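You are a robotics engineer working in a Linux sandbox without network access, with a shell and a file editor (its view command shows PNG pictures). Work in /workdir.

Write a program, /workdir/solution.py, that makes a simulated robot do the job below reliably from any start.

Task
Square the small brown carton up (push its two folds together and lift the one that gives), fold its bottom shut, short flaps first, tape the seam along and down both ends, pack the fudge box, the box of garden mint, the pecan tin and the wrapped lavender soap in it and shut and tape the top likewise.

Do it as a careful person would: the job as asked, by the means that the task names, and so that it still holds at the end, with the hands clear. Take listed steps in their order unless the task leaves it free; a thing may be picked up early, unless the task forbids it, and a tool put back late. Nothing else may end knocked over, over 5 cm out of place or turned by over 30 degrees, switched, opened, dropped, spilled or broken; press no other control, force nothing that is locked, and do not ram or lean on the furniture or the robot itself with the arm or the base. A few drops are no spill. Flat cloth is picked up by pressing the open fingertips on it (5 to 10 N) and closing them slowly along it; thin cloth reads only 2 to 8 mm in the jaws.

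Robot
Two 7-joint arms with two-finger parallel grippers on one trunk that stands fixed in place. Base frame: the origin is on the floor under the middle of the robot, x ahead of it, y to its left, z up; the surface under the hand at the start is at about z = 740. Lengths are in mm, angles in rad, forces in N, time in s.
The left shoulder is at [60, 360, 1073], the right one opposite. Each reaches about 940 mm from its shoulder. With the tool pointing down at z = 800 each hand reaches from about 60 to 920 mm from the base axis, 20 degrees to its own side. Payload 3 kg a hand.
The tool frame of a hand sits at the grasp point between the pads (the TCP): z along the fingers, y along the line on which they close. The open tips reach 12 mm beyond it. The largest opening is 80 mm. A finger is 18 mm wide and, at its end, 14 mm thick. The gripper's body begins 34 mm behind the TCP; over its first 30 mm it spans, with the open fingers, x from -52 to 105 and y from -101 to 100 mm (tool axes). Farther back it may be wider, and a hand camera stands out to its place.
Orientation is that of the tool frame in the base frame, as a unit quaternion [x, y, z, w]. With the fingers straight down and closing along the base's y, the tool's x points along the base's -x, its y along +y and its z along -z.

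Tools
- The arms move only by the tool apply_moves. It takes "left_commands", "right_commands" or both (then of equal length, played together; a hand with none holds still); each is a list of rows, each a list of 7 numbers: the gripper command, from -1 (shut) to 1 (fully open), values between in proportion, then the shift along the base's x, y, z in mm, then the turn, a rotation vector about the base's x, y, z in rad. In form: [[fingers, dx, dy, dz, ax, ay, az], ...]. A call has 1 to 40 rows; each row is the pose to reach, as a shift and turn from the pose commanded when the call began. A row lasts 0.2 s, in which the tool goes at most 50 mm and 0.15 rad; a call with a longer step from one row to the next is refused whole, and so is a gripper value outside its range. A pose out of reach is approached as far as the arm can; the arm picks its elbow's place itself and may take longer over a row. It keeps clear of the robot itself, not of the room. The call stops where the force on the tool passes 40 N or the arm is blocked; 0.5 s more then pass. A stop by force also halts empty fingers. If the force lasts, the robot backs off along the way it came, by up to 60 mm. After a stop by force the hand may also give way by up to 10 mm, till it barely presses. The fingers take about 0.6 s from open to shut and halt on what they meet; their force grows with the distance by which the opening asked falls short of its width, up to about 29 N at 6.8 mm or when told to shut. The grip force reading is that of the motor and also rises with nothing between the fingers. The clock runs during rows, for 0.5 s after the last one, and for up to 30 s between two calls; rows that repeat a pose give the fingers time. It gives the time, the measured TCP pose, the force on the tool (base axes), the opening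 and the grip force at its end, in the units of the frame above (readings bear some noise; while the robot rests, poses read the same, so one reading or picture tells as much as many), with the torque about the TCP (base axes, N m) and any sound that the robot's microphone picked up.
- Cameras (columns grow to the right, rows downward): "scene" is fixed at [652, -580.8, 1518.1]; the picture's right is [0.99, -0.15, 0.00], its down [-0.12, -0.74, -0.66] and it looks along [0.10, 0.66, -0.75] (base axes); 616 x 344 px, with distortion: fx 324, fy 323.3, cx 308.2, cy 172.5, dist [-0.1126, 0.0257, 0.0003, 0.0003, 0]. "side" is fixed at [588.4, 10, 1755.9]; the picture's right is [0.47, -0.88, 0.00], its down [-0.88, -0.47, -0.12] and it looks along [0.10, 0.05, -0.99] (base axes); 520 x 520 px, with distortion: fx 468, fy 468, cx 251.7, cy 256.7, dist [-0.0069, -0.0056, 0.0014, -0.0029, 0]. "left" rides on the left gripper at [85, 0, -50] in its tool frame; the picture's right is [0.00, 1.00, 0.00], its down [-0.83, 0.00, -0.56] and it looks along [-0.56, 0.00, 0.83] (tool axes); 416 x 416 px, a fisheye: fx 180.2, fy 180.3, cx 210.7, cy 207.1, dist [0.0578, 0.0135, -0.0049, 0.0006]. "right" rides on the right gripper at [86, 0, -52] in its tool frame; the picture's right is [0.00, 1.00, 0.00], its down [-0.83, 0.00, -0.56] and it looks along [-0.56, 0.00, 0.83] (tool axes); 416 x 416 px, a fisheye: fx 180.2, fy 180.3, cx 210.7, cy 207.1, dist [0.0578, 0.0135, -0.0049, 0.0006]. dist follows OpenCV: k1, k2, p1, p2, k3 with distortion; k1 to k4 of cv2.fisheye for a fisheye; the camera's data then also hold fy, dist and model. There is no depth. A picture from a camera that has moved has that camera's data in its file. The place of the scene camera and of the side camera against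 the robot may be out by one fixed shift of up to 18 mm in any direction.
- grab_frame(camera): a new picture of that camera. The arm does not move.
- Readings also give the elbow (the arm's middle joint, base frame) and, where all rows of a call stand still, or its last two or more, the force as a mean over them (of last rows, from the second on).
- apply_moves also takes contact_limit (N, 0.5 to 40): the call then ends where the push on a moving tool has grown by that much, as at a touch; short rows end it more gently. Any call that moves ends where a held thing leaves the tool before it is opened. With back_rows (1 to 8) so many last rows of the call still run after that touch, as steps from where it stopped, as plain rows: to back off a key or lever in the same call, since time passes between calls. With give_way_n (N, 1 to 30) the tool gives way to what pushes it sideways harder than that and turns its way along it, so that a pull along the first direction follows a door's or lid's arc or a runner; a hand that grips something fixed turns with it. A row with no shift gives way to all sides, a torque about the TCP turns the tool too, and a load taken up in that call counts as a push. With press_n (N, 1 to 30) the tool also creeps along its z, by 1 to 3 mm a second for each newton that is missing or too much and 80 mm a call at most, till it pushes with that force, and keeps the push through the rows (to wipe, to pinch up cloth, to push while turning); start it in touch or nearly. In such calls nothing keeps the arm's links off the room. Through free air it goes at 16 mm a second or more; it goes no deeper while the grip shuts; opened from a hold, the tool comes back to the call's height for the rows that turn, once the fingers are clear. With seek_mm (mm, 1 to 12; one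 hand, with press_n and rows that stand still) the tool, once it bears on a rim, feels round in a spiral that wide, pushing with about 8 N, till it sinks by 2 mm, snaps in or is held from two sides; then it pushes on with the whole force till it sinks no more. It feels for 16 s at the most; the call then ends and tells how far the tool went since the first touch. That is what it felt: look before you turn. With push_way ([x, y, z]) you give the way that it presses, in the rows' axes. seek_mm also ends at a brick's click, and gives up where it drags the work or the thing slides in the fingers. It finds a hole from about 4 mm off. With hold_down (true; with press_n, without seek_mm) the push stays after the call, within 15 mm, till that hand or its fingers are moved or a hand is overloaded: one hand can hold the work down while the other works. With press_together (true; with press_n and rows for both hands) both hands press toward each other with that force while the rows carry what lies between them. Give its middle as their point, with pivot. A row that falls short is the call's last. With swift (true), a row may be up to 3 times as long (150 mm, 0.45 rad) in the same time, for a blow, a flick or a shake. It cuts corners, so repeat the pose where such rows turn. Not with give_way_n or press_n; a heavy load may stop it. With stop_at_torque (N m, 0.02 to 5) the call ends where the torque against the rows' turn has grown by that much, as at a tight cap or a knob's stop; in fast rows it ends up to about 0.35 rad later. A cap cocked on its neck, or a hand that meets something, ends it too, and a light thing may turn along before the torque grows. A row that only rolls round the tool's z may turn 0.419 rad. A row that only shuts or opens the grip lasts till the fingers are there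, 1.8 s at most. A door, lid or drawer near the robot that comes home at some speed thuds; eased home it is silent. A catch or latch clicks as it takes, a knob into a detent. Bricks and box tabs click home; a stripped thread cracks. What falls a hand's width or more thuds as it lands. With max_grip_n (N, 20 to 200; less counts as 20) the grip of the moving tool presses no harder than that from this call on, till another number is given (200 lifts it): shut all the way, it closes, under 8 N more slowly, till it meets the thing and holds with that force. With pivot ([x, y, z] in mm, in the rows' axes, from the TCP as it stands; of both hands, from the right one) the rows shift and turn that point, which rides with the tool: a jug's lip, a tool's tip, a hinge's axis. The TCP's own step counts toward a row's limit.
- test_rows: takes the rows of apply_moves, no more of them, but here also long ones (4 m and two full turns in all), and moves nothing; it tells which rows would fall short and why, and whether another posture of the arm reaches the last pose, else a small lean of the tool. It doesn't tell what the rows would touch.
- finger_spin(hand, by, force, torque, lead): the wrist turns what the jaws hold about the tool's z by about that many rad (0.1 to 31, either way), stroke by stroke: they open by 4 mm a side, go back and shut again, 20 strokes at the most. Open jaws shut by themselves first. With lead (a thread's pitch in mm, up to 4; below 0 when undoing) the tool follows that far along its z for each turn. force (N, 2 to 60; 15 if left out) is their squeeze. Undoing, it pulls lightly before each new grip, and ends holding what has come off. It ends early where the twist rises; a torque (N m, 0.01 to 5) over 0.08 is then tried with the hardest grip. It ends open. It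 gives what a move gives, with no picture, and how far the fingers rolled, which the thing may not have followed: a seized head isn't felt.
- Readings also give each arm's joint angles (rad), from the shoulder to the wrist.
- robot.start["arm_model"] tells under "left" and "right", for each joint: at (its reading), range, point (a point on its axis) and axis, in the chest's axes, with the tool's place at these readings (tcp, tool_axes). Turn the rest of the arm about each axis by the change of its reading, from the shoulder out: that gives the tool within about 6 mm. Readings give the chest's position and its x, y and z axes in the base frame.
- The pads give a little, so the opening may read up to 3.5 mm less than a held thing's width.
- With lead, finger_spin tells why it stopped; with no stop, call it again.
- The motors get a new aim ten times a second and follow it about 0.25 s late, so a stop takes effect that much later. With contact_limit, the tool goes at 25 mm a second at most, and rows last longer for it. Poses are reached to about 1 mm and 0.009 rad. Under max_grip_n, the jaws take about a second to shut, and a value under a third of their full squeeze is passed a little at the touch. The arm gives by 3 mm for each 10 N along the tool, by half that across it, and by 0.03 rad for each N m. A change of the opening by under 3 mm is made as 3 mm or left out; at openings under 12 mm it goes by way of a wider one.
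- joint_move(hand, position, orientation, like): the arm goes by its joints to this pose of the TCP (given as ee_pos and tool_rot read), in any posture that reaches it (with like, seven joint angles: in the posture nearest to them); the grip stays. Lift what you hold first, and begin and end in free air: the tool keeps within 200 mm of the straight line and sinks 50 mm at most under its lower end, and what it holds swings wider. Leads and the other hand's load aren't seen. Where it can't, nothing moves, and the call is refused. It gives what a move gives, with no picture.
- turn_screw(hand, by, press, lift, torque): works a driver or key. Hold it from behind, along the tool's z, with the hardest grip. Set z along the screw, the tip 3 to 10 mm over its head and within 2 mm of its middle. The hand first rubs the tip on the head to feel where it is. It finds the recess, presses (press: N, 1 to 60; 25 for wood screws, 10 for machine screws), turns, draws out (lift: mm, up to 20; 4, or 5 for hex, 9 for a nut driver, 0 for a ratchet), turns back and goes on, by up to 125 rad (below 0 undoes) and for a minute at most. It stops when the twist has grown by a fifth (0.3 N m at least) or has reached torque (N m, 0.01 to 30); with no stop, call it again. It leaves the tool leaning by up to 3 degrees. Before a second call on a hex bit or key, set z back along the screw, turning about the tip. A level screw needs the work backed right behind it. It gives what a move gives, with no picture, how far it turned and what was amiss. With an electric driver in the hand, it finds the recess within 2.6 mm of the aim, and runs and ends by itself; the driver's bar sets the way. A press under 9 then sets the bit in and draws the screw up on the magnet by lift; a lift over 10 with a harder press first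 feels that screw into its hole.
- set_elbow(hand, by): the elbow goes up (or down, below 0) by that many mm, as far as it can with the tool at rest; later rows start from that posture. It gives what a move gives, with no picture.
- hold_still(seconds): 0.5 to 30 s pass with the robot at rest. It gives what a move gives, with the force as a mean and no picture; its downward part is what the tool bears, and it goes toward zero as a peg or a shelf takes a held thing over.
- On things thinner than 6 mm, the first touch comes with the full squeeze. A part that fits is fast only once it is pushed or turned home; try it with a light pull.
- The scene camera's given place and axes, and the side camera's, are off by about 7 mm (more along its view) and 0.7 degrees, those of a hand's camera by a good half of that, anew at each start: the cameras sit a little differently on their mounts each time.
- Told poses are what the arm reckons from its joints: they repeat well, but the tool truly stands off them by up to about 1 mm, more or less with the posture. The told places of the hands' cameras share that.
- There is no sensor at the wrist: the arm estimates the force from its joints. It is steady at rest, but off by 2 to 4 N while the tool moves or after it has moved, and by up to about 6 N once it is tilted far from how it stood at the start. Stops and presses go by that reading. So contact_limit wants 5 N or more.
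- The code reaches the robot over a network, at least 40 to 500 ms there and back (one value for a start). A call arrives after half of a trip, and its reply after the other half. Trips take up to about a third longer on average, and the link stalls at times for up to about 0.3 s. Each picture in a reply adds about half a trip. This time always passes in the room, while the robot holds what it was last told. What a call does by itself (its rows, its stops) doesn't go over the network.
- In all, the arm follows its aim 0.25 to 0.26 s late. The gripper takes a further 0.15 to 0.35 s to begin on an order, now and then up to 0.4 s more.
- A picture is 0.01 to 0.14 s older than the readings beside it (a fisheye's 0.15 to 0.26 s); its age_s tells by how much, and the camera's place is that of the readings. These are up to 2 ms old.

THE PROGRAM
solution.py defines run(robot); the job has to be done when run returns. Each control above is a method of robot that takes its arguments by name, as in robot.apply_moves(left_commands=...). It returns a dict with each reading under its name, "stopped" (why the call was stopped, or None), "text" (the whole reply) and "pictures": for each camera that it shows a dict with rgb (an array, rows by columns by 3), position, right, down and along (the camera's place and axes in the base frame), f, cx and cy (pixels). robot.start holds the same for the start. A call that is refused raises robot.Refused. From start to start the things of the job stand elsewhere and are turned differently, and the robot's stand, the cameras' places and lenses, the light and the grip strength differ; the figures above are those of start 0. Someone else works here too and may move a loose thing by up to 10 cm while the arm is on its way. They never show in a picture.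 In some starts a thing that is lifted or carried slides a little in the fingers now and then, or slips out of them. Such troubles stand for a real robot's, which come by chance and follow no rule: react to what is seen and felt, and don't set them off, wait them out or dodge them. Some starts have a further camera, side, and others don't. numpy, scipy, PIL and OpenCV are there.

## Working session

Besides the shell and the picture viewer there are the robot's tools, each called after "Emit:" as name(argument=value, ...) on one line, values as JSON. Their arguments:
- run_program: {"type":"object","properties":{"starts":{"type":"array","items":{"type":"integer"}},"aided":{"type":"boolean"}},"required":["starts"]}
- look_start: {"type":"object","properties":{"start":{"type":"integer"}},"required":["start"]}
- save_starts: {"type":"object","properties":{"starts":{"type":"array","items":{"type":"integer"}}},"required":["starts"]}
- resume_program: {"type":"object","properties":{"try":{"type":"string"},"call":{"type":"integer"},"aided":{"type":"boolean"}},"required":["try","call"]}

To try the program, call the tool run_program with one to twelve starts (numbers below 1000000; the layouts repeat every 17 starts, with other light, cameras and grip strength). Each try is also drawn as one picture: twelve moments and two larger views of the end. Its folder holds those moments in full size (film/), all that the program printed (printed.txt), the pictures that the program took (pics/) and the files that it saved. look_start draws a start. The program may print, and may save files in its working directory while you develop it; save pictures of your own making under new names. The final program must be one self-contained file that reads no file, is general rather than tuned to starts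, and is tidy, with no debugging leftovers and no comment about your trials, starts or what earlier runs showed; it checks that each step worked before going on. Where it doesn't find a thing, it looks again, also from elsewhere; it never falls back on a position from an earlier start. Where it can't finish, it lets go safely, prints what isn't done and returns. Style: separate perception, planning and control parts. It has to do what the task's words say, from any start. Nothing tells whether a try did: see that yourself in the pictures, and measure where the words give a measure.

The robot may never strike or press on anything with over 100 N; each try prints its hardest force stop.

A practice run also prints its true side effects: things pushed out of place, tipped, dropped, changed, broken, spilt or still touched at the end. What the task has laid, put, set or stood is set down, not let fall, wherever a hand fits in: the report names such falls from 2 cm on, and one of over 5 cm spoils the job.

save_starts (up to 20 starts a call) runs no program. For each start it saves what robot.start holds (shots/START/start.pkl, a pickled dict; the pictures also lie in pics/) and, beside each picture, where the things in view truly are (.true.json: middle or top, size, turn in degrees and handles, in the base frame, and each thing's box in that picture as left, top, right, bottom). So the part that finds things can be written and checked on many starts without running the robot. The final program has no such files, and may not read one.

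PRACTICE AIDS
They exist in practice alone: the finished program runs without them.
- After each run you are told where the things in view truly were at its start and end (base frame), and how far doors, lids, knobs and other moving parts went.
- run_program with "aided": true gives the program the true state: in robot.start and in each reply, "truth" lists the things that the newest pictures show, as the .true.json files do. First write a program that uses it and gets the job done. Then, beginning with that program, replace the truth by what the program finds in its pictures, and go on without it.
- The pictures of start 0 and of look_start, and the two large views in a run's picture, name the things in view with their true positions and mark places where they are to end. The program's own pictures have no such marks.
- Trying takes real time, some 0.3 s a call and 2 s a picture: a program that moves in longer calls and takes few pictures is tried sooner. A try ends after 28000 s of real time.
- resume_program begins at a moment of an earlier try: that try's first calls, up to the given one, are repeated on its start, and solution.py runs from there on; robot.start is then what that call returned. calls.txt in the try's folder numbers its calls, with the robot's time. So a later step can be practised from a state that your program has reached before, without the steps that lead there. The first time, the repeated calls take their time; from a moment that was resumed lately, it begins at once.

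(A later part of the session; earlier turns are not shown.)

```bash
cd /workdir; cat src/e_control.py src/f_job.py
```

```text
# ======================================================================================
# Control
# ======================================================================================

MID_TWIST = {'left': -78.0, 'right': 62.0}
USUAL_JOINTS = {'left': [-0.1, 0.0, 0.6, 2.0, 0.4, 0.8, -0.9],
                'right': [0.8, -0.3, -0.7, 2.2, 0.2, 0.9, -1.2]}


def swing_and_twist(hand, R):
    """A rotation as its swing from straight down and its twist within the wrist's range."""
    axis = np.cross(-Z, R[:, 2])
    size = np.linalg.norm(axis)
    swing = axis / size * math.atan2(size, -R[2, 2]) if size > 1e-9 else axis
    rest = Rotation.from_rotvec(-swing).as_matrix() @ R @ DOWN.T
    twist = wrap(heading_of(rest[:, 0]) - MID_TWIST[hand]) + MID_TWIST[hand]
    return vec(swing[0], swing[1], twist)


def turning(hand, start, end):
    """The rotation at a share of the way between two, never through the wrist's stop."""
    if min(start[2, 2], end[2, 2]) > -0.5:
        whole = Rotation.from_matrix(end @ start.T).as_rotvec()
        return lambda share: Rotation.from_rotvec(whole * share).as_matrix() @ start
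    a, b = swing_and_twist(hand, start), swing_and_twist(hand, end)

    def rotation(share):
        x, y, twist = a + (b - a) * share
        return Rotation.from_rotvec((x, y, 0)).as_matrix() @ about(Z, twist) @ DOWN
    return rotation


def angle_between(A, B):
    return Rotation.from_matrix(B @ A.T).magnitude()


class Arms:
    """Moves the hands through poses and keeps the newest readings."""

    def __init__(self, robot):
        self.robot = robot
        self.reading = robot.start
        self.heard = []
        self.aim = {hand: self.measured(hand) for hand in HANDS}

    def measured(self, hand):
        R = Rotation.from_quat(self.reading[hand + '_tool_rot']).as_matrix()
        return Pose(vec(*self.reading[hand + '_ee_pos']), R, self.width(hand))

    def width(self, hand):
        return self.reading[hand + '_gripper_width']

    def force(self, hand):
        return vec(*self.reading[hand + '_ft_force'])

    def holds(self, hand):
        return self.aim[hand].grip == 0 and self.width(hand) > 12

    def move(self, left=None, right=None, step=47.0, turn=0.135, may_stop=False, **options):
        """Takes the hands through a pose or a list of poses each; says if they got there."""
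        ways = {hand: [way] if isinstance(way, Pose) else list(way)
                for hand, way in zip(HANDS, (left, right)) if way is not None}
        rows = self._rows(ways, step, turn)
        self.heard = []
        for first in range(0, max(map(len, rows.values())), 40):
            fault = self._play({hand: rows[hand][first:first + 40] for hand in rows}, options)
            if fault and may_stop:
                return False
            if fault:
                raise Trouble(fault)
        return True

    def move_one(self, hand, way, **options):
        return self.move(**{hand: way}, **options)

    def move_pairs(self, pairs, **options):
        return self.move([pair[0] for pair in pairs], [pair[1] for pair in pairs], **options)

    def set_grip(self, hand, grip, **options):
        self.move_one(hand, self.aim[hand].opened(grip), **options)

    def wait(self, seconds):
        self.reading = self.robot.hold_still(seconds=seconds)

    def unwind(self, hand):
        """Puts the arm back in its usual posture, with the hand where it is."""
        if abs(self.reading[hand + '_joint angles'][2] - USUAL_JOINTS[hand][2]) < 0.45:
            return
        aim = self.aim[hand]
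        try:
            self.reading = self.robot.joint_move(
                hand=hand, position=aim.p.tolist(), like=USUAL_JOINTS[hand],
                orientation=Rotation.from_matrix(aim.R).as_quat().tolist())
        except self.robot.Refused:
            pass

    def picture(self, hand):
        return self.robot.grab_frame(camera=hand)['pictures'][hand]

    def _rows(self, ways, step, turn):
        rows = {hand: [] for hand in ways}
        last = {hand: self.aim[hand] for hand in ways}
        for k in range(max(map(len, ways.values()))):
            goal = {hand: way[min(k, len(way) - 1)] for hand, way in ways.items()}
            turns = {hand: turning(hand, last[hand].R, goal[hand].R) for hand in ways}
            count = 1
            for hand in ways:
                samples = [turns[hand](i / 6) for i in range(7)]
                rate = 6 * max(map(angle_between, samples, samples[1:]))
                length = np.linalg.norm(goal[hand].p - last[hand].p)
                count = max(count, math.ceil(length / step), math.ceil(rate / turn))
            for hand in ways:
                a, b = last[hand], goal[hand]
                rows[hand] += [Pose(a.p + (b.p - a.p) * i / count, turns[hand](i / count), b.grip)
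                               for i in range(1, count + 1)]
            last = goal
        return rows

    def _play(self, rows, options):
        """One call of the robot; gives what went wrong in it, if anything did."""
        commands = {}
        for hand, poses in rows.items():
            aim = self.aim[hand]
            commands[hand + '_commands'] = [
                [float(np.clip(pose.grip / 40 - 1, -1, 1)), *(pose.p - aim.p).tolist(),
                 *Rotation.from_matrix(pose.R @ aim.R.T).as_rotvec().tolist()] for pose in poses]
        self.reading = self.robot.apply_moves(**commands, **options)
        text = self.reading['text']
        for line in text.splitlines():
            if 'heard:' in line:
                self.heard += line.split('heard:')[1].replace(',', ' ').split()
        fault = self.reading['stopped']
        for hand, poses in rows.items():
            self.aim[hand] = poses[-1]
            miss = np.linalg.norm(self.measured(hand).p - poses[-1].p)
            if not fault and 'out of reach' in text and miss > 6:
                fault = 'a hand could not reach its place'
        if fault or 'press_n' in options:
            for hand in rows:
                self.aim[hand] = self.measured(hand).opened(self.aim[hand].grip)
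        return fault


# ======================================================================================
# The job
# ======================================================================================

CARRYING = 985.0
TAPE_DOWN = 47.0


def raised(poses, by):
    return [pose.shifted(Z * by) for pose in poses]


class Job:
    def __init__(self, robot):
        self.arms = Arms(robot)
        self.cameras = {}
        self.table = self.carton = self.gun = None
        self.items = {}

    def steps(self):
        return [('finding the things', self.survey),
                ('squaring the carton', self.square),
                ('standing the carton up', self.stand_up),
                ('folding the bottom shut', self.fold_shut),
                ('taping the bottom', self.tape),
                ('turning the carton over', self.turn_over),
                ('opening the top', self.open_top),
                *[(f'packing the {each.kind.name}', partial(self.pack, each)) for each in PACKINGS],
                ('folding the top shut', self.fold_shut),
                ('taping the top', self.tape)]

    # ---- looking, trying again and letting go

    def view(self, hand):
        picture = self.arms.picture(hand)
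        if hand not in self.cameras:
            self.cameras[hand] = Camera(picture)
        return View(picture, self.cameras[hand])

    def view_from(self, hand, pose):
        self.arms.move_one(hand, pose)
        return self.view(hand)

    def views_from(self, poses):
        self.arms.move(*poses)
        return [self.view(hand) for hand in HANDS]

    def look(self, *others, loose=range(4)):
        """Finds the carton anew: where it should be, or else as it was or may have become."""
        for side in (110, 140, 85):
            views = self.views_from(watching_poses(self.carton, side))
            found = find_carton(views, [self.carton, *others], loose)
            if found:
                self.carton = found
                for hand in HANDS:
                    self.arms.unwind(hand)
                return
        raise Trouble('the carton is not to be seen')

    def seek(self, name, hand, find):
        """Looks for a thing from high up, from one place after another."""
        for shift in SURVEY_SHIFTS:
            pose = surveying(hand, shift)
            found = find([self.view_from(hand, pose)], pose.p + X * 60, (260, 260))
            if found:
                return found
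        raise Trouble(f'the {name} is not to be seen')

    def locate(self, name, hand, find, thing, close_looks):
        """Finds a thing from close by; where it is gone from its last place, seeks it first."""
        for _ in range(3):
            views = [self.view_from(hand, pose) for pose in close_looks(thing)]
            found = find(views, place_of(thing), (120, 120))
            if found and math.dist(place_of(found)[:2], place_of(thing)[:2]) < 40:
                return found
            thing = found or self.seek(name, hand, find)
        raise Trouble(f'the {name} is not to be seen from close by')

    def attempt(self, act):
        try:
            act()
        except Trouble as trouble:
            print(f'Starting the step anew: {trouble}.')
            self.withdraw()

    def until(self, done, act, tries=3, loose=range(4)):
        """Does something to the carton and looks at it, until it is as wanted."""
        for _ in range(tries):
            if done():
                return
            before = self.carton
            self.attempt(act)
            self.look(before, loose=loose)
        if not done():
            raise Trouble('the carton does not come out as it should')

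    @contextmanager
    def squeezing(self):
        """Parts the hands if anything goes wrong while the carton is between them."""
        try:
            yield
        except Trouble:
            left, right = map(self.arms.aim.get, HANDS)
            apart = unit(at_height(left.p - right.p, 0)) * 60
            self.arms.move(left.shifted(apart + Z * 25), right.shifted(Z * 25 - apart),
                           step=15, may_stop=True)
            raise

    def withdraw(self):
        """Sets down what the hands hold, opens them a little and draws them back and up."""
        arms = self.arms
        for hand in filter(arms.holds, HANDS):
            arms.move_one(hand, arms.aim[hand].at_height(TABLE + 20), contact_limit=8, may_stop=True)
        poses = [arms.measured(hand) for hand in HANDS]
        poses = [pose.opened(min(80, pose.grip + 14)) for pose in poses]
        arms.move(*poses, may_stop=True)
        poses = [pose.shifted(-pose.R[:, 2] * 40) for pose in poses]
        arms.move(*poses, step=15, may_stop=True)
        arms.move(*[within_reach(hand, pose.at_height(max(pose.p[2], 1050)))
                    for hand, pose in zip(HANDS, poses)], step=25, may_stop=True)

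    def make_room_for(self, hand):
        other = HANDS[hand == 'left']
        self.arms.move_one(other, parked(other))

    # ---- finding the things

    def survey(self):
        views = self.find_carton_and_calibrate()
        self.table = Table(views, self.carton)
        self.gun = (find_gun(views[1:], (700, -420), (200, 200))
                    or self.seek('tape gun', 'right', find_gun))
        for kind in KINDS:
            self.items[kind] = (find_item(kind, views[:1], (680, 220), (220, 220))
                                or self.seek(kind.name, 'left', partial(find_item, kind)))

    def find_carton_and_calibrate(self):
        for shift in SURVEY_SHIFTS:
            self.cameras = {}
            views = self.views_from([surveying(hand, shift) for hand in HANDS])
            carton = find_flat_carton(views)
            if carton:
                close = [view for poses in calibration_poses(carton) for view in self.views_from(poses)]
                self.carton = calibrate(views + close, carton)
                if all(agreement([view], self.carton) > 0.5 for view in views + close):
                    return views
        raise Trouble('the flat carton is not to be seen')

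    # ---- squaring and standing up

    def square(self):
        self.until(lambda: squaring_place(self.table, self.carton) == self.carton, self.drag, 5, ())
        self.until(lambda: self.carton.corner > 75, self.push_folds, loose=())

    def drag(self):
        arms, carton = self.arms, self.carton
        way = sliding_way(self.table, carton, squaring_place(self.table, carton))
        way = way[np.abs(way[:, 2] - way[0, 2]) <= 60]
        pairs = dragging(carton, way)
        arms.move_pairs([raised(pairs[0], 130), raised(pairs[0], 20)])
        arms.move(*pairs[0], step=5)
        arms.move_pairs(pairs, step=10, turn=0.05)
        self.carton = carton.moved(*way[-1, :2], wrap(way[-1, 2]))
        arms.move(*raised(pairs[-1], 130))

    def push_folds(self):
        plan = Squaring(self.carton)
        self.arms.move(*raised(plan.both(2, -20), 120))
        self.arms.move(*plan.both(2, -10), step=20)
        self.carton = plan.squared
        with self.squeezing():
            self.break_creases(plan)
            self.open_tube(plan)
        self.overbend(plan)

    def break_creases(self, plan):
        """Pushes the folds together while one is lifted, then lets the tube sink partway back."""
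        arms = self.arms
        arms.move(*plan.both(2, 14), step=3)
        corners = (*range(4, 21, 2), *range(23, 81, 3))
        squeezes = np.interp(corners, (6, 12, 20, 30, 40, 55), (14, 11, 6, 3, 2, 1))
        arms.move_pairs(list(map(plan.both, corners, squeezes)))
        arms.move_pairs([plan.both(corner, -3) for corner in range(76, 19, -4)])

    def open_tube(self, plan):
        """Opens the tube to a right angle with the right hand over its fold, and holds it down."""
        arms = self.arms
        arms.move(right=[arms.aim['right'].shifted(plan.u * 8 + Z * 40), plan.clawing(25, 10, 30)])
        arms.move(right=plan.clawing(25, 10, 3), step=15)
        corners = range(25, 89, 3)
        squeezes = np.interp(corners, (20, 40, 55), (4, 2, 1))
        arms.move_pairs([(plan.pushing(corner, squeeze), plan.clawing(corner, -squeeze - corner / 22.5, 1))
                         for corner, squeeze in zip(corners, squeezes)])
        arms.move(right=[arms.aim['right']] * 5, press_n=15, push_way=[0, 0, -1], hold_down=True)
        arms.move(left=arms.aim['left'].shifted(Z * 150 - plan.u * 60), step=20)

    def overbend(self, plan):
        """Leans the tube well past square, so that it springs back to square."""
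        arms = self.arms
        arms.aim['right'] = arms.measured('right').opened(70)
        sunk = arms.aim['right'].p[2] - plan.clawing(88).p[2]
        arms.move(right=[plan.overbending(corner, sunk - 3 * (corner < 120))
                         for corner in (100, 110, 120, 130, 136)], step=6)
        arms.move(right=[plan.overbending(corner, sunk + 6).shifted(plan.u * 5)
                         for corner in (125, 110, 95, 85)], step=6)
        arms.move(right=arms.aim['right'].shifted(Z * 90 + plan.u * 10))

    def stand_up(self):
        self.until(lambda: self.carton.stance != LYING, self.tip_up)

    def tip_up(self):
        arms, carton = self.arms, self.carton
        pinch, way = standing_up(carton)
        standing = replace(carton, stance=ON_FLAPS)
        goal = working_place(self.table, standing, ACROSS + 20, 160)
        ready = pinch.shifted(-carton.v * 50).opened(50)
        arms.move(arms.aim['left'].shifted(Y * 150), [ready.shifted(Z * 130), ready])
        arms.move(right=pinch.opened(50), step=20)
        self.pinch('right')
        arms.move(right=way + carrying(way[-1], standing, goal))
        self.carton = goal
        self.let_flap_go('right')

    def pinch(self, hand):
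        self.arms.set_grip(hand, 0, max_grip_n=200)
        if not 0.5 < self.arms.width(hand) < 8:
            raise Trouble('no flap is between the fingers')

    def let_flap_go(self, hand):
        pose = self.arms.aim[hand].opened(50)
        self.arms.move_one(hand, pose)
        self.arms.move_one(hand, pose.shifted(Z * 90))

    # ---- folding

    def fold_shut(self):
        self.carton = self.carton.facing(-90)
        self.until(lambda: min(self.carton.flaps[k] for k in SHORT_FLAPS) > 78, self.fold_short_flaps)
        goal = working_place(self.table, self.carton, ALONG, 215)
        self.until(lambda: self.is_at(goal) and self.carton.flaps[RIGHT_SIDE] > -15,
                   lambda: self.move_by_flap('right', RIGHT_SIDE, self.carton.u, goal))
        self.until(lambda: self.carton.flaps[LEFT_SIDE] > -15,
                   lambda: self.move_by_flap('left', LEFT_SIDE, -self.carton.u))
        self.until(lambda: min(self.carton.flaps[k] for k in LONG_FLAPS) > 22, self.fold_long_flaps,
                   loose=LONG_FLAPS)

    def is_at(self, goal):
        return np.all(np.abs(place_of(self.carton) - place_of(goal)) < (20, 25, 8))

    def fold_short_flaps(self):
        """Bends both short flaps far into the carton, so that they spring back to about level."""
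        arms, carton = self.arms, self.carton
        first = min(0, *(carton.flaps[k] for k in SHORT_FLAPS))
        ready = on_short_flaps(carton, first, 15)
        arms.move_pairs([raised(ready, 80), ready])
        arms.move_pairs([on_short_flaps(carton, angle)
                         for angle in (*np.arange(first, 90, 6), *np.linspace(90, 158, 14))])
        arms.wait(10)
        back = [on_short_flaps(carton, angle, 2, 36) for angle in np.linspace(158, 70, 7)]
        arms.move_pairs([*back, raised(back[-1], 130)])
        self.carton = carton.with_flaps(SHORT_FLAPS, 88)

    def move_by_flap(self, hand, flap, camera_way, goal=None):
        """Pinches a flap and sets it upright; with a goal, slides the carton there by it."""
        arms, carton = self.arms, self.carton
        angle = max(carton.flaps[flap], -55)

        def at(angle, out=55):
            return pinching(carton, flap, angle, camera_way, out).shifted(camera_way * (0 if goal else 55))
        self.make_room_for(hand)
        arms.move_one(hand, [at(angle, 130).shifted(Z * 40).opened(76), at(angle, 105).opened(76)])
        arms.move_one(hand, at(angle).opened(76), step=15)
        self.pinch(hand)
        if angle < -12:
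            arms.move_one(hand, [at(each) for each in np.arange(angle, 28, 5)] + [at(28)] * 10)
            angle = 28
        way = [at(each) for each in np.linspace(angle, 0, 2 + int(abs(angle) / 5))]
        if goal:
            way += carrying(way[-1], carton, goal)
        arms.move_one(hand, way)
        self.carton = carton.with_flaps([flap], 0).moved(*place_of(goal or carton))
        self.let_flap_go(hand)

    def fold_long_flaps(self):
        arms, carton = self.arms, self.carton
        first = min(0, *(carton.flaps[k] for k in LONG_FLAPS))
        ready = on_long_flaps(carton, first, 20)
        arms.move_pairs([raised(ready, 80), ready])
        arms.move_pairs([on_long_flaps(carton, angle) for angle in np.linspace(first, 90, 20)])
        arms.wait(5)
        back = [on_long_flaps(carton, angle, 3) for angle in np.linspace(85, 20, 12)]
        arms.move_pairs([*back, raised(back[-1], 90)])
        self.carton = carton.with_flaps(LONG_FLAPS, 38)

    # ---- taping

    def tape(self):
        for _ in range(3):
            self.attempt(self.tape_seam)
            if self.is_taped():
                return
            self.look(loose=LONG_FLAPS)
        raise Trouble('the tape does not lie along the seam and down both ends')

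    def is_taped(self):
        views = self.views_from(tape_watching_poses(self.carton))
        shut = fit_carton(views, self.carton.with_flaps(LONG_FLAPS, 90), ())
        if min(tape_shares(views, shut)) < 0.7:
            return False
        self.carton = shut
        self.look(loose=())
        return True

    def tape_seam(self):
        arms = self.arms
        hold = holding_shut(self.carton)
        arms.move(left=[hold.shifted(Z * 110), hold.shifted(Z * 60)])
        arms.move(left=hold.shifted(-Z * 6), step=8)
        self.take_gun()
        try:
            self.lay_tape(hold)
        finally:
            self.put_gun_back()

    def lay_tape(self, hold):
        """Up the far end, along the seam and down the near end; drawing away cuts the tape."""
        arms, carton = self.arms, self.carton
        at = partial(taping, carton)
        arms.move(right=[at(135, 40, 108).shifted(-carton.v * 130), at(135, 40, 108),
                         at(128, -TAPE_DOWN, 108)])
        far = self.press_tape_on(lambda along: at(along, -TAPE_DOWN, 108), range(108, 95, -3))
        arms.move(right=[at(far - 1, -8, 108), at(far - 2, 2, 85), at(98, 6, 55), at(80, 6, 55)], step=5)
        steady = steadying(carton)
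        arms.move(left=[hold.shifted(Z * 30 - carton.u * 20),
                        steady.shifted(Z * 50 + carton.v * 60 - carton.u * 70), steady.shifted(Z * 15)])
        arms.move(left=steady.shifted(-Z * 8), step=5)
        arms.move(right=[at(0, 7, 55), at(-95, 7, 55)], step=6)
        arms.move(right=[at(-108, 9, 55), at(-125, 10, 30), at(-126, -12, -20)], step=5)
        near = self.press_tape_on(lambda along: at(along, -12, -20), range(-114, -101, 3))
        arms.move(right=at(near, -TAPE_DOWN, -20), step=3)
        arms.move(right=[at(-135, -TAPE_DOWN, 0), at(-165, -TAPE_DOWN, 25), at(-225, -40, 45)], step=8)
        arms.move(steady.shifted(Z * 110 + carton.v * 60), at(-170, 60, 65))

    def press_tape_on(self, pose_at, places):
        """Brings the roller closer to a wall until the tape is heard to take; gives that place."""
        for place in places:
            self.arms.move(right=[pose_at(place)] * 2, step=3)
            if 'rip' in self.arms.heard or np.linalg.norm(self.arms.force('right')[:2]) > 14:
                break
        return place

    def take_gun(self):
        arms = self.arms
        self.gun = self.locate('tape gun', 'right', find_gun, self.gun, gun_close_looks)
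        way = gun_raising(self.gun)
        arms.move(right=way[0].shifted(Z * 70).opened(44))
        arms.move(right=way[0].opened(44), step=20)
        arms.set_grip('right', 0, max_grip_n=200)
        if abs(arms.width('right') - GUN_HANDLE) > 4:
            raise Trouble("the gun's handle is not between the fingers")
        arms.move(right=way)
        arms.move(right=way[-1].at_height(1080))

    def put_gun_back(self):
        arms = self.arms
        if not arms.holds('right'):
            return
        way = gun_raising(self.gun)[::-1]
        here = arms.aim['right']
        arms.move(right=here.at_height(max(here.p[2], self.carton.top[2] + 200)), step=20, may_stop=True)
        arms.move(right=[way[0].at_height(1080), *way])
        arms.set_grip('right', 44)
        arms.move(right=[way[-1].opened(44).shifted(Z * 120), way[-1].opened(80).at_height(1080)])

    # ---- turning over and opening

    def turn_over(self):
        self.until(lambda: self.carton.stance == UPRIGHT, self.roll_over)

    def roll_over(self):
        arms = self.arms
        plan = Rolling(self.carton)
        arms.move(*plan.hands(plan.start + Z * 150, 0, 50))
        while self.carton.stance != UPRIGHT:
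            plan = Rolling(self.carton)
            down = plan.after.centre + Z
            arms.move(*plan.hands(plan.start, 0, 20))
            with self.squeezing():
                arms.move(*plan.hands(plan.start, 0, -5), step=8)
                arms.move_pairs(plan.way(-5), step=15)
                arms.move(*plan.hands(down, 90, -5), step=10)
            arms.move(*plan.hands(down, 90, 20), step=8)
            self.carton = plan.after
        arms.move(*plan.hands(down + Z * 200, 90, 60))

    def open_top(self):
        self.until(lambda: max(self.carton.flaps[k] for k in LONG_FLAPS) < -55, self.spread_long_flaps)
        goal = working_place(self.table, self.carton, ACROSS, 160, -90)
        self.until(lambda: self.is_at(goal),
                   lambda: self.move_by_flap('right', FAR_END, -self.carton.v, goal))

    def spread_long_flaps(self):
        arms, carton = self.arms, self.carton
        first = max(carton.flaps[k] for k in LONG_FLAPS)
        ready = inside_long_flaps(carton, first, 10)
        arms.move(*raised(ready, 70))
        arms.move(*ready, step=15)
        arms.move_pairs([inside_long_flaps(carton, angle) for angle in np.linspace(first, -125, 26)])
        arms.wait(3)
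        back = [inside_long_flaps(carton, angle, 4) for angle in range(-115, -44, 10)]
        arms.move_pairs([*back, raised(back[-1], 90)])
        self.carton = carton.with_flaps(LONG_FLAPS, -70)

    # ---- packing

    def pack(self, packing):
        for _ in range(4):
            self.attempt(partial(self.bring, packing))
            self.look()
            if self.is_packed(packing):
                return
        raise Trouble('it does not get into the carton')

    def is_packed(self, packing):
        self.make_room_for('left')
        item = packing.packed(self.carton)
        for side in (10, -40):
            view = self.view_from('left', looking('left', item.point(0, 0, item.foot), 90 + side, 30, 300))
            if find_item(item.kind, [view], place_of(item), (70, 70), self.carton.blocks(), item.foot):
                return True
        return False

    def bring(self, packing):
        arms = self.arms
        self.make_room_for('left')
        grip = self.pick_up(packing)
        try:
            self.put_in(packing)
        except Trouble:
            if arms.holds('left'):
                arms.move(left=[arms.aim['left'].at_height(CARRYING), grip.at_height(CARRYING),
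                                grip.shifted(Z * 20)], step=30, may_stop=True)
            raise

    def pick_up(self, packing):
        arms, kind = self.arms, packing.kind
        arms.move(left=packing.close_looks(self.items[kind])[0].at_height(CARRYING + 40))
        self.items[kind] = self.locate(kind.name, 'left', partial(find_item, kind), self.items[kind],
                                       packing.close_looks)
        grip = packing.grips(self.items[kind])[0]
        arms.move(left=grip.shifted(Z * 25))
        arms.move(left=grip, contact_limit=10)
        arms.set_grip('left', 0, max_grip_n=20)
        if not -6 < arms.width('left') - packing.span < 3:
            raise Trouble(f'the {kind.name} is not between the fingers')
        grip = grip.opened(0)
        arms.move(left=grip.shifted(Z * 30), step=15)
        return grip

    def put_in(self, packing):
        arms = self.arms
        release = packing.release(self.carton)
        arms.move(left=[arms.aim['left'].at_height(CARRYING), release.at_height(CARRYING)])
        arms.move(left=release.at_height(900), step=15)
        arms.move(left=release, step=8)
        release = release.opened(min(80, packing.span + 14))
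        arms.move(left=release)
        arms.move(left=release.shifted(Z * 30), step=10)
        arms.move(left=release.at_height(CARRYING), step=25)


def run(robot):
    job = Job(robot)
    steps = job.steps()
    for k, (name, step) in enumerate(steps):
        try:
            step()
        except (Trouble, robot.Refused) as trouble:
            print(f'Stopped while {name}: {trouble}.')
            print('Not done: ' + ', '.join(name for name, _ in steps[k:]) + '.')
            job.withdraw()
            return
    print('The carton is packed and taped.')
```

```bash
cd /workdir; cat src/c_perception.py; cat dev/mk.py; cat dev/rep.sh
```

```text
# ======================================================================================
# Perception
# ======================================================================================

FINGERS_IN_PICTURE = np.array([(0, 416), (0, 300), (70, 290), (115, 240), (160, 245), (160, 322),
                               (262, 322), (262, 245), (305, 240), (350, 290), (416, 300),
                               (416, 416)], np.int32)
HUES = {'card': (49.5, 75, 0.12, 0.75), 'table': (15, 49.5, 0.1, 0.8), 'red': (-35, 14, 0.5, 9),
        'green': (92, 175, 0.15, 9), 'purple': (-95, -35, 0.15, 9), 'blue': (-160, -100, 0.25, 9),
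        'orange': (35, 72, 0.75, 9)}
LABELLED = ('red', 'green', 'purple')


def ramp(value, middle, width):
    return np.clip((value - middle) / width + 0.5, 0, 1)


def sample(image, pixels):
    """The image's values at these pixels, which may come in any shape."""
    flat = pixels.reshape(-1, 2).astype(np.float32)
    padded = np.resize(flat, (len(flat) // 1024 + 1, 1024, 2))
    values = cv2.remap(image, padded, None, cv2.INTER_LINEAR, borderMode=cv2.BORDER_REPLICATE)
    return values.reshape(-1, *image.shape[2:])[:len(flat)].reshape(
        pixels.shape[:-1] + image.shape[2:])


class Camera:
    """What is learnt about a hand's camera: its colour cast and how it sits on its mount."""

    def __init__(self, picture):
        palm = np.median(picture['rgb'][350:380, 150:270].reshape(-1, 3), 0)
        self.balance = (palm.mean() / palm).astype(np.float32)
        self.mount = np.zeros(6)


class View:
    """A picture of a hand's camera."""

    def __init__(self, picture, camera):
        self.picture, self.camera = picture, camera
        self.rgb = cv2.GaussianBlur(picture['rgb'].astype(np.float32), (0, 0), 0.7) * camera.balance
        red, green, blue = np.log(cv2.GaussianBlur(self.rgb, (0, 0), 0.7) + 3).transpose(2, 0, 1)
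        self.hue = np.degrees(np.arctan2(green - blue, red - green))
        self.saturation = np.hypot(green - blue, red - green)
        self.free = np.zeros(self.hue.shape, np.float32)
        cv2.circle(self.free, (round(picture['cx']), round(picture['cy'])), 198, 1, -1)
        cv2.fillPoly(self.free, [FINGERS_IN_PICTURE], 0)
        self.brightness = green - np.median(green[self.free > 0])
        self.told_axes = np.column_stack([picture['right'], picture['down'], picture['along']])
        self._likeness = {}

    @property
    def eye(self):
        return self.picture['position'] + self.told_axes @ self.camera.mount[:3]

    def project(self, points):
        turn = cv2.Rodrigues(np.radians(self.camera.mount[3:]))[0]
        x, y, z = np.moveaxis((points - self.eye) @ (self.told_axes @ turn), -1, 0)
        r = np.hypot(x, y) + 1e-9
        angle = np.arctan2(r, z)
        scale = angle * np.polyval([*self.picture['dist'][::-1], 1], angle * angle) / r
        return np.stack([self.picture['cx'] + self.picture['f'] * x * scale,
                         self.picture['cy'] + self.picture['fy'] * y * scale], -1)

    def like(self, colour):
        """How much each pixel looks like a thing of this colour, from 0 to 1."""
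        if colour not in self._likeness:
            white = ramp(-self.saturation, -0.17, 0.06) * ramp(self.brightness, 0.0, 0.3)
            if colour == 'gun':
                likeness = np.maximum(self._tinted('blue'), self._tinted('orange'))
            elif colour == 'white':
                likeness = white
            else:
                likeness = self._tinted(colour)
            if colour in LABELLED:
                core = cv2.erode(likeness, np.ones((3, 3)))
                likeness = np.maximum(likeness, cv2.morphologyEx(
                    np.maximum(likeness, white * cv2.dilate(core, np.ones((17, 17)))),
                    cv2.MORPH_CLOSE, np.ones((5, 5))))
            self._likeness[colour] = likeness
        return self._likeness[colour]

    def _tinted(self, colour):
        low, high, pale, deep = HUES[colour]
        return (ramp(self.hue, low, 8) * ramp(-self.hue, -high, 8)
                * ramp(self.saturation, pale, 0.08) * ramp(-self.saturation, -deep, 0.1))


class Edges:
    """The points on a model's edges that a view shows, and which of them are on its outline."""

    def __init__(self, view, blocks, cover=(), only=None):
        self.view = view
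        eye = view.eye
        parts = []
        for k, (shape, centre, axes) in enumerate(blocks):
            if only is None or k in only:
                rays = shape.points - axes.T @ (eye - centre)
                rim = (rays * shape.faces_a).sum(1) * (rays * shape.faces_b).sum(1) < 0
                out = np.cross(shape.tangents[rim], rays[rim])
                out *= np.sign((out * (shape.faces_a + shape.faces_b)[rim]).sum(1))[:, None]
                parts.append((np.full(rim.sum(), k), shape.points[rim], out @ axes.T))
        self.block, self.local, out = map(np.concatenate, zip(*parts))
        out /= np.linalg.norm(out, axis=1)[:, None] + 1e-9
        points = self.placed(blocks)
        depth = np.linalg.norm(points - eye, axis=1)

        def gap(rays, among):
            return (np.min([block.entry(eye, rays) for block in among], 0) - 1) * depth
        behind = gap(points + 2.5 * out - eye, blocks)
        shown = ((gap(points - eye, [*blocks, *cover]) > -1) & (behind > 8)
                 & (sample(view.free, view.project(points)) > 0.9))
        self.block, self.local = self.block[shown], self.local[shown]
        self.points, self.out = points[shown], out[shown]
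        self.outline = np.isinf(np.minimum(behind, gap(points + 6 * out - eye, blocks)))[shown]
        self.pixels = view.project(self.points)
        normals = view.project(self.points + self.out) - self.pixels
        self.normals = normals / np.linalg.norm(normals, axis=1)[:, None]

    def placed(self, blocks):
        centres = np.array([block.centre for block in blocks])[self.block]
        axes = np.array([block.axes for block in blocks])[self.block]
        return centres + np.einsum('nij,nj->ni', axes, self.local)

    def across(self, image, offsets):
        """The image along the normal of each edge point, so many pixels outward from it."""
        pixels = self.pixels[:, None] + self.normals[:, None] * np.asarray(offsets)[:, None]
        along = self.normals[:, None, ::-1] * (1.3, -1.3)
        return sum(sample(image, pixels + along * k) for k in (-1, 0, 1)) / 3

    def strength(self, colour, offsets):
        """How clearly the picture has the expected edge at these offsets."""
        inside, outside = (self.across(self.view.rgb, offsets + d) for d in (-0.8, 0.8))
        step = np.linalg.norm(inside - outside, axis=2)
        brightness = self.across(self.view.rgb, [-2, 0, 2]).mean((1, 2))
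        like = self.view.like(colour)
        gate = self.across(like, offsets - 2.2) * np.where(
            self.outline[:, None], 1 - self.across(like, offsets + 2.2), 0.7)
        return step / (brightness[:, None] + 30) * (gate + 0.15)

    def match(self, colour, reach):
        """Finds the edges in the picture, within reach pixels, and weighs them."""
        offsets = np.arange(-reach - 0.5, reach + 0.6, 0.25)
        strength = self.strength(colour, offsets)
        best = (strength * np.exp(-0.5 * (offsets / reach) ** 2)).argmax(1)
        rows = np.arange(len(best))
        inside, outside = (self.across(self.view.rgb, offsets + d) for d in (-0.8, 0.8))
        step = np.linalg.norm(inside - outside, axis=2)
        best = np.where(np.abs(offsets - offsets[best, None]) <= 1, step, 0).argmax(1)
        self.found = self.pixels + self.normals * offsets[best, None]
        self.weights = np.sqrt(np.clip(strength[rows, best] / 0.12, 0, 1))

    def misses(self, blocks):
        pixels = self.view.project(self.placed(blocks))
        return ((pixels - self.found) * self.normals).sum(1) * self.weights


def agreement(views, thing, cover=()):
    """How well the thing's outline parts its colour from the rest: near 1 if it is there."""
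    contrasts = []
    for view in views:
        edges = Edges(view, thing.blocks(), cover)
        inside, outside = edges.across(view.like(thing.colour), [-2.5, 2.5]).T
        contrasts += list((inside - outside)[edges.outline])
    return np.sum(contrasts) / max(len(contrasts), 20)


def search(views, thing, span, step, turns, cover=()):
    """The place on a grid about the thing where its outline fits the pictures best."""
    xs, ys = (np.arange(-(half // step), half // step + 1) * step for half in span)
    shifts = np.stack(np.meshgrid(xs, ys, [0.0]), -1).reshape(-1, 1, 3)
    likes = [(cv2.GaussianBlur(view.like(thing.colour), (0, 0), 1.0) - 0.3) * view.free
             for view in views]
    best, best_score = thing, -np.inf
    for turn in turns:
        turned = replace(thing, heading=thing.heading + turn)
        scores = np.zeros(len(shifts))
        for view, like in zip(views, likes):
            edges = Edges(view, turned.blocks(), cover)
            chosen = np.flatnonzero(edges.outline)
            if len(chosen) >= 8:
                chosen = chosen[np.linspace(0, len(chosen) - 1, 40).astype(int)]
                for side in (-1, 1):
                    points = edges.points[chosen] + edges.out[chosen] * side * (1 + 0.6 * step)
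                    scores -= side * sample(like, view.project(points + shifts)).mean(1)
        if scores.max() > best_score:
            dx, dy, _ = shifts[scores.argmax(), 0]
            best, best_score = turned.moved(thing.x + dx, thing.y + dy, turned.heading), scores.max()
    return best


def refine(views, colour, build, spreads, cover=(), reaches=(5, 3, 2, 1.5)):
    """Fits the changes that build takes, each about as large as its spread, to the edges."""
    changes = np.zeros(len(spreads))
    for reach in reaches:
        edges = [Edges(view, build(changes).blocks(), cover) for view in views]
        edges = [each for each in edges if len(each.points)]
        for each in edges:
            each.match(colour, reach)

        def misses(trial):
            blocks = build(trial).blocks()
            return np.concatenate([each.misses(blocks) for each in edges] + [np.zeros(0)])
        base = misses(changes)
        slopes = np.column_stack([(misses(changes + nudge) - base) * 100
                                  for nudge in np.diag(spreads / 100)])
        step = np.zeros(len(spreads))
        for _ in range(8):
            weighted = slopes.T / (1 + ((base + slopes @ step) * 3 / reach) ** 2)
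            step = -np.linalg.solve(weighted @ slopes + np.eye(len(step)),
                                    weighted @ base + changes / spreads)
        changes = changes + step * spreads
    return build(changes)


def refine_place(views, thing, cover=()):
    def build(changes):
        return thing.moved(*place_of(thing) + changes)
    return refine(views, thing.colour, build, vec(20, 20, 10), cover)


def calibrate(views, carton):
    """Learns how the cameras sit on their mounts from several views of the flat carton."""
    cameras = list({id(view.camera): view.camera for view in views}.values())

    def build(changes):
        for camera, mount in zip(cameras, changes[3:].reshape(-1, 6)):
            camera.mount = mount
        return carton.moved(*place_of(carton) + changes[:3])
    spreads = np.r_[20, 20, 10, np.tile([3, 3, 3, 0.3, 0.3, 0.3], len(cameras))]
    return refine(views, carton.colour, build, spreads, reaches=(8, 6, 4, 3, 2, 1.5))


def find_flat_carton(views):
    """The flat carton, with +u toward the fold that lifts, which is the farther from the slots."""
    carton = search(views, Carton(700, -100, -90), (200, 350), 16, range(-90, 90, 6))
    carton = refine_place(views, search(views, carton, (16, 16), 4, range(-6, 7, 2)))
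    if agreement(views, carton) < 0.5:
        return None

    def slot_darkness(carton):
        along = np.arange(-12, 13)
        points = np.array([[carton.point(WIDTH - (LENGTH + WIDTH) / 2 + u, side * v, TABLE + 9)
                            for side in (1, -1) for v in range(60, 120, 4)] for u in along])
        profiles = [sample(view.brightness, view.project(points)).mean(1) for view in views]
        return sum(np.median(profile) - profile.min() for profile in profiles)
    return max(carton, replace(carton, heading=wrap(carton.heading + 180)), key=slot_darkness)


MAP_X, MAP_Y, MAP_STEP = 380.0, -700.0, 4.0


class Table:
    """Where the table's front edge is, and how far each place on it is from other things."""

    def __init__(self, views, carton):
        xs, ys = MAP_X + MAP_STEP * np.arange(200), MAP_Y + MAP_STEP * np.arange(300)
        grid = np.stack(np.meshgrid(xs, ys, [TABLE], indexing='ij'), -1)[:, :, 0]
        steps, bare, seen = [], 0, 0
        for view in views:
            pixels = view.project(grid)
            free = sample(view.free, pixels)
            colours = np.log(sample(view.rgb, pixels) + 10)
            steps.append(np.linalg.norm(colours[2:] - colours[:-2], axis=2) * free[1:-1])
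            bare = np.maximum(bare, sample(view.like('table'), pixels) * free)
            seen = np.maximum(seen, free)
        middle = (ys > -500) & (ys < 300)
        self.edge = xs[1 + np.percentile(sum(steps)[:80, middle], 40, axis=1).argmax()]
        offset = grid - carton.centre
        own = ((np.abs(offset @ carton.u) < (LENGTH + WIDTH) / 2 + 10)
               & (np.abs(offset @ carton.v) < LONG_HEIGHT / 2 + FLAP + 10))
        taken = (bare < 0.3) & ~own & (grid[..., 0] > self.edge + 12)
        taken = cv2.morphologyEx(taken.astype(np.uint8), cv2.MORPH_OPEN, np.ones((4, 4), np.uint8))
        self.distances = cv2.distanceTransform(1 - taken, cv2.DIST_L2, 5) * MAP_STEP

    def room(self, points):
        """The distance of each point from the nearest other thing, seen from above."""
        return sample(self.distances, (points[..., 1::-1] - (MAP_Y, MAP_X)) / MAP_STEP)


def find_item(kind, views, near, span, cover=(), foot=TRAY_FLOOR):
    """The item near this place, or None."""
    turns = [0] if kind is TIN else range(-90, 90, 15)
    item = search(views, Item(near[0], near[1], 0, kind, foot), span, 6, turns, cover)
    item = refine_place(views, search(views, item, (6, 6), 3, (-8, -4, 0, 4, 8), cover), cover)
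    return item if agreement(views, item, cover) > 0.45 else None


def find_gun(views, near, span):
    """The tape gun near this place, or None."""
    gun = search(views, Gun(near[0], near[1], 0), span, 10, range(-180, 180, 10))
    gun = refine_place(views, search(views, gun, (12, 12), 3, range(-9, 10, 3)))
    return gun if agreement(views, gun) > 0.25 else None


def scan_flap(views, carton, flap):
    """The carton with this flap at the angle that the pictures bear out best."""
    def support(angle):
        blocks = carton.with_flaps([flap], angle).blocks()
        total = -((angle - carton.flaps[flap]) / 60) ** 2
        for view in views:
            edges = Edges(view, blocks, only=[4 + flap])
            if len(edges.points):
                strength = edges.strength('card', np.arange(-1.5, 1.6, 0.75)).max(1)
                total += (np.minimum(strength / 0.15, 1) - 0.4).sum()
        return total
    return carton.with_flaps([flap], max(range(-100, 101, 4), key=support))


def with_corner(carton, corner):
    """The lying carton opened to another angle, with the same wall resting where it did."""
    x, y, _ = carton.point(WIDTH / 2 * (cos(corner) - cos(carton.corner)), 0, 0)
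    return replace(carton, x=x, y=y, corner=corner)


def fit_carton(views, guess, loose):
    """The carton close to the guess, with the angles of the flaps that may stand anyhow."""
    carton = search(views, guess, (20, 20), 5, range(-9, 10, 3))
    if carton.stance == LYING:
        carton = max((with_corner(carton, corner) for corner in (carton.corner, *range(2, 120, 6))),
                     key=partial(agreement, views))
    carton = refine_place(views, carton)
    for flap in loose:
        carton = scan_flap(views, carton, flap)

    def build(changes):
        return replace(carton.moved(*place_of(carton) + changes[:3]),
                       corner=carton.corner + changes[3], flaps=tuple(carton.flaps + changes[4:8]),
                       other_flaps=tuple(carton.other_flaps + changes[8:]))
    spreads = np.r_[10, 10, 5, 3, [5 if flap in loose else 1 for flap in range(4)], [1] * 4]
    return refine(views, 'card', build, spreads, reaches=(4, 3, 2, 1.5))


def find_carton(views, guesses, loose):
    """The carton at or near one of the guesses, the likeliest of them first; or None."""
    fits = [fit_carton(views, guesses[0], loose)]
    if agreement(views, fits[0]) > 0.66:
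        return fits[0]
    if guesses[0].stance == LYING:
        guesses = [replace(guesses[0], corner=corner) for corner in (2, 22, 40, 60, 86)]
    rough = [search(views, guess, (156, 156), 12, range(-50, 51, 10)) for guess in guesses]
    rough = [search(views, each, (12, 12), 4, (-4, 0, 4)) for each in rough]
    rough.sort(key=partial(agreement, views), reverse=True)
    fits += [fit_carton(views, guess, loose) for guess in rough[:3]]
    best = max(fits, key=partial(agreement, views))
    return best if agreement(views, best) > 0.55 else None


def tape_shares(views, carton):
    """On what share of the seam and of its run down each end the pictures show tape."""
    top, u = carton.top, carton.u
    seam = [top + u * along for along in range(-95, 96, 10)]
    ends = [[top + side * u * (LENGTH / 2 + CARD) - Z * down for down in range(12, 41, 4)]
            for side in (1, -1)]
    shares = []
    for points, normal in zip((seam, *ends), (Z, u, -u)):
        points = np.array(points)[:, None] + carton.v * vec(-8, 8, -48, 48)[:, None]
        taped = np.zeros(len(points), bool)
        for view in views:
            if unit(view.eye - points.mean((0, 1))) @ normal > 0.15:
                red, _, blue = np.moveaxis(np.log(sample(view.rgb, view.project(points)) + 3), -1, 0)
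                warmth = red - blue
                taped |= warmth[:, :2].min(1) - warmth[:, 2:].mean(1) > 0.15
        shares.append(taped.mean())
    return shares
"""mk.py [last=N] [truth=1] [from=RUN:CALL] [loud=N] [extra=file] | final"""
import sys,glob,pickle,base64
a=dict(x.split('=') for x in sys.argv[1:] if '=' in x)
src=''.join(open(f).read() for f in sorted(glob.glob('/workdir/src/[a-z]_*.py')))
if 'final' not in sys.argv:
    state=None; first=0; call=0
    if 'from' in a:
        r,call=a['from'].split(':'); S=pickle.load(open(glob.glob(f'/workdir/runs/{r}*/states.pkl')[0],'rb')); call=int(call); first,s=S[call]; state=base64.b64encode(pickle.dumps(s)).decode()
    src+="\nUSE_TRUTH=%s; FIRST=%s; LAST=%s; LOUD=%s; CALL0=%d\nSTATE=%r\n"%(a.get('truth',0),a.get('first',first),a.get('last',99),a.get('loud',22),call,state)+open('/workdir/dev/hook.py').read()
    if 'extra' in a: src+=open(a['extra']).read()
compile(src,'s','exec'); open('/workdir/solution.py','w').write(src)
#!/bin/bash
# rep.sh RUN [pattern]: condensed printouts
for d in /workdir/runs/$1*; do echo "#### $(basename $d)"; grep -v '^\.\.\.\.' $d/printed.txt | grep -E "${2:-.}" | cut -c1-${3:-190}; done
```

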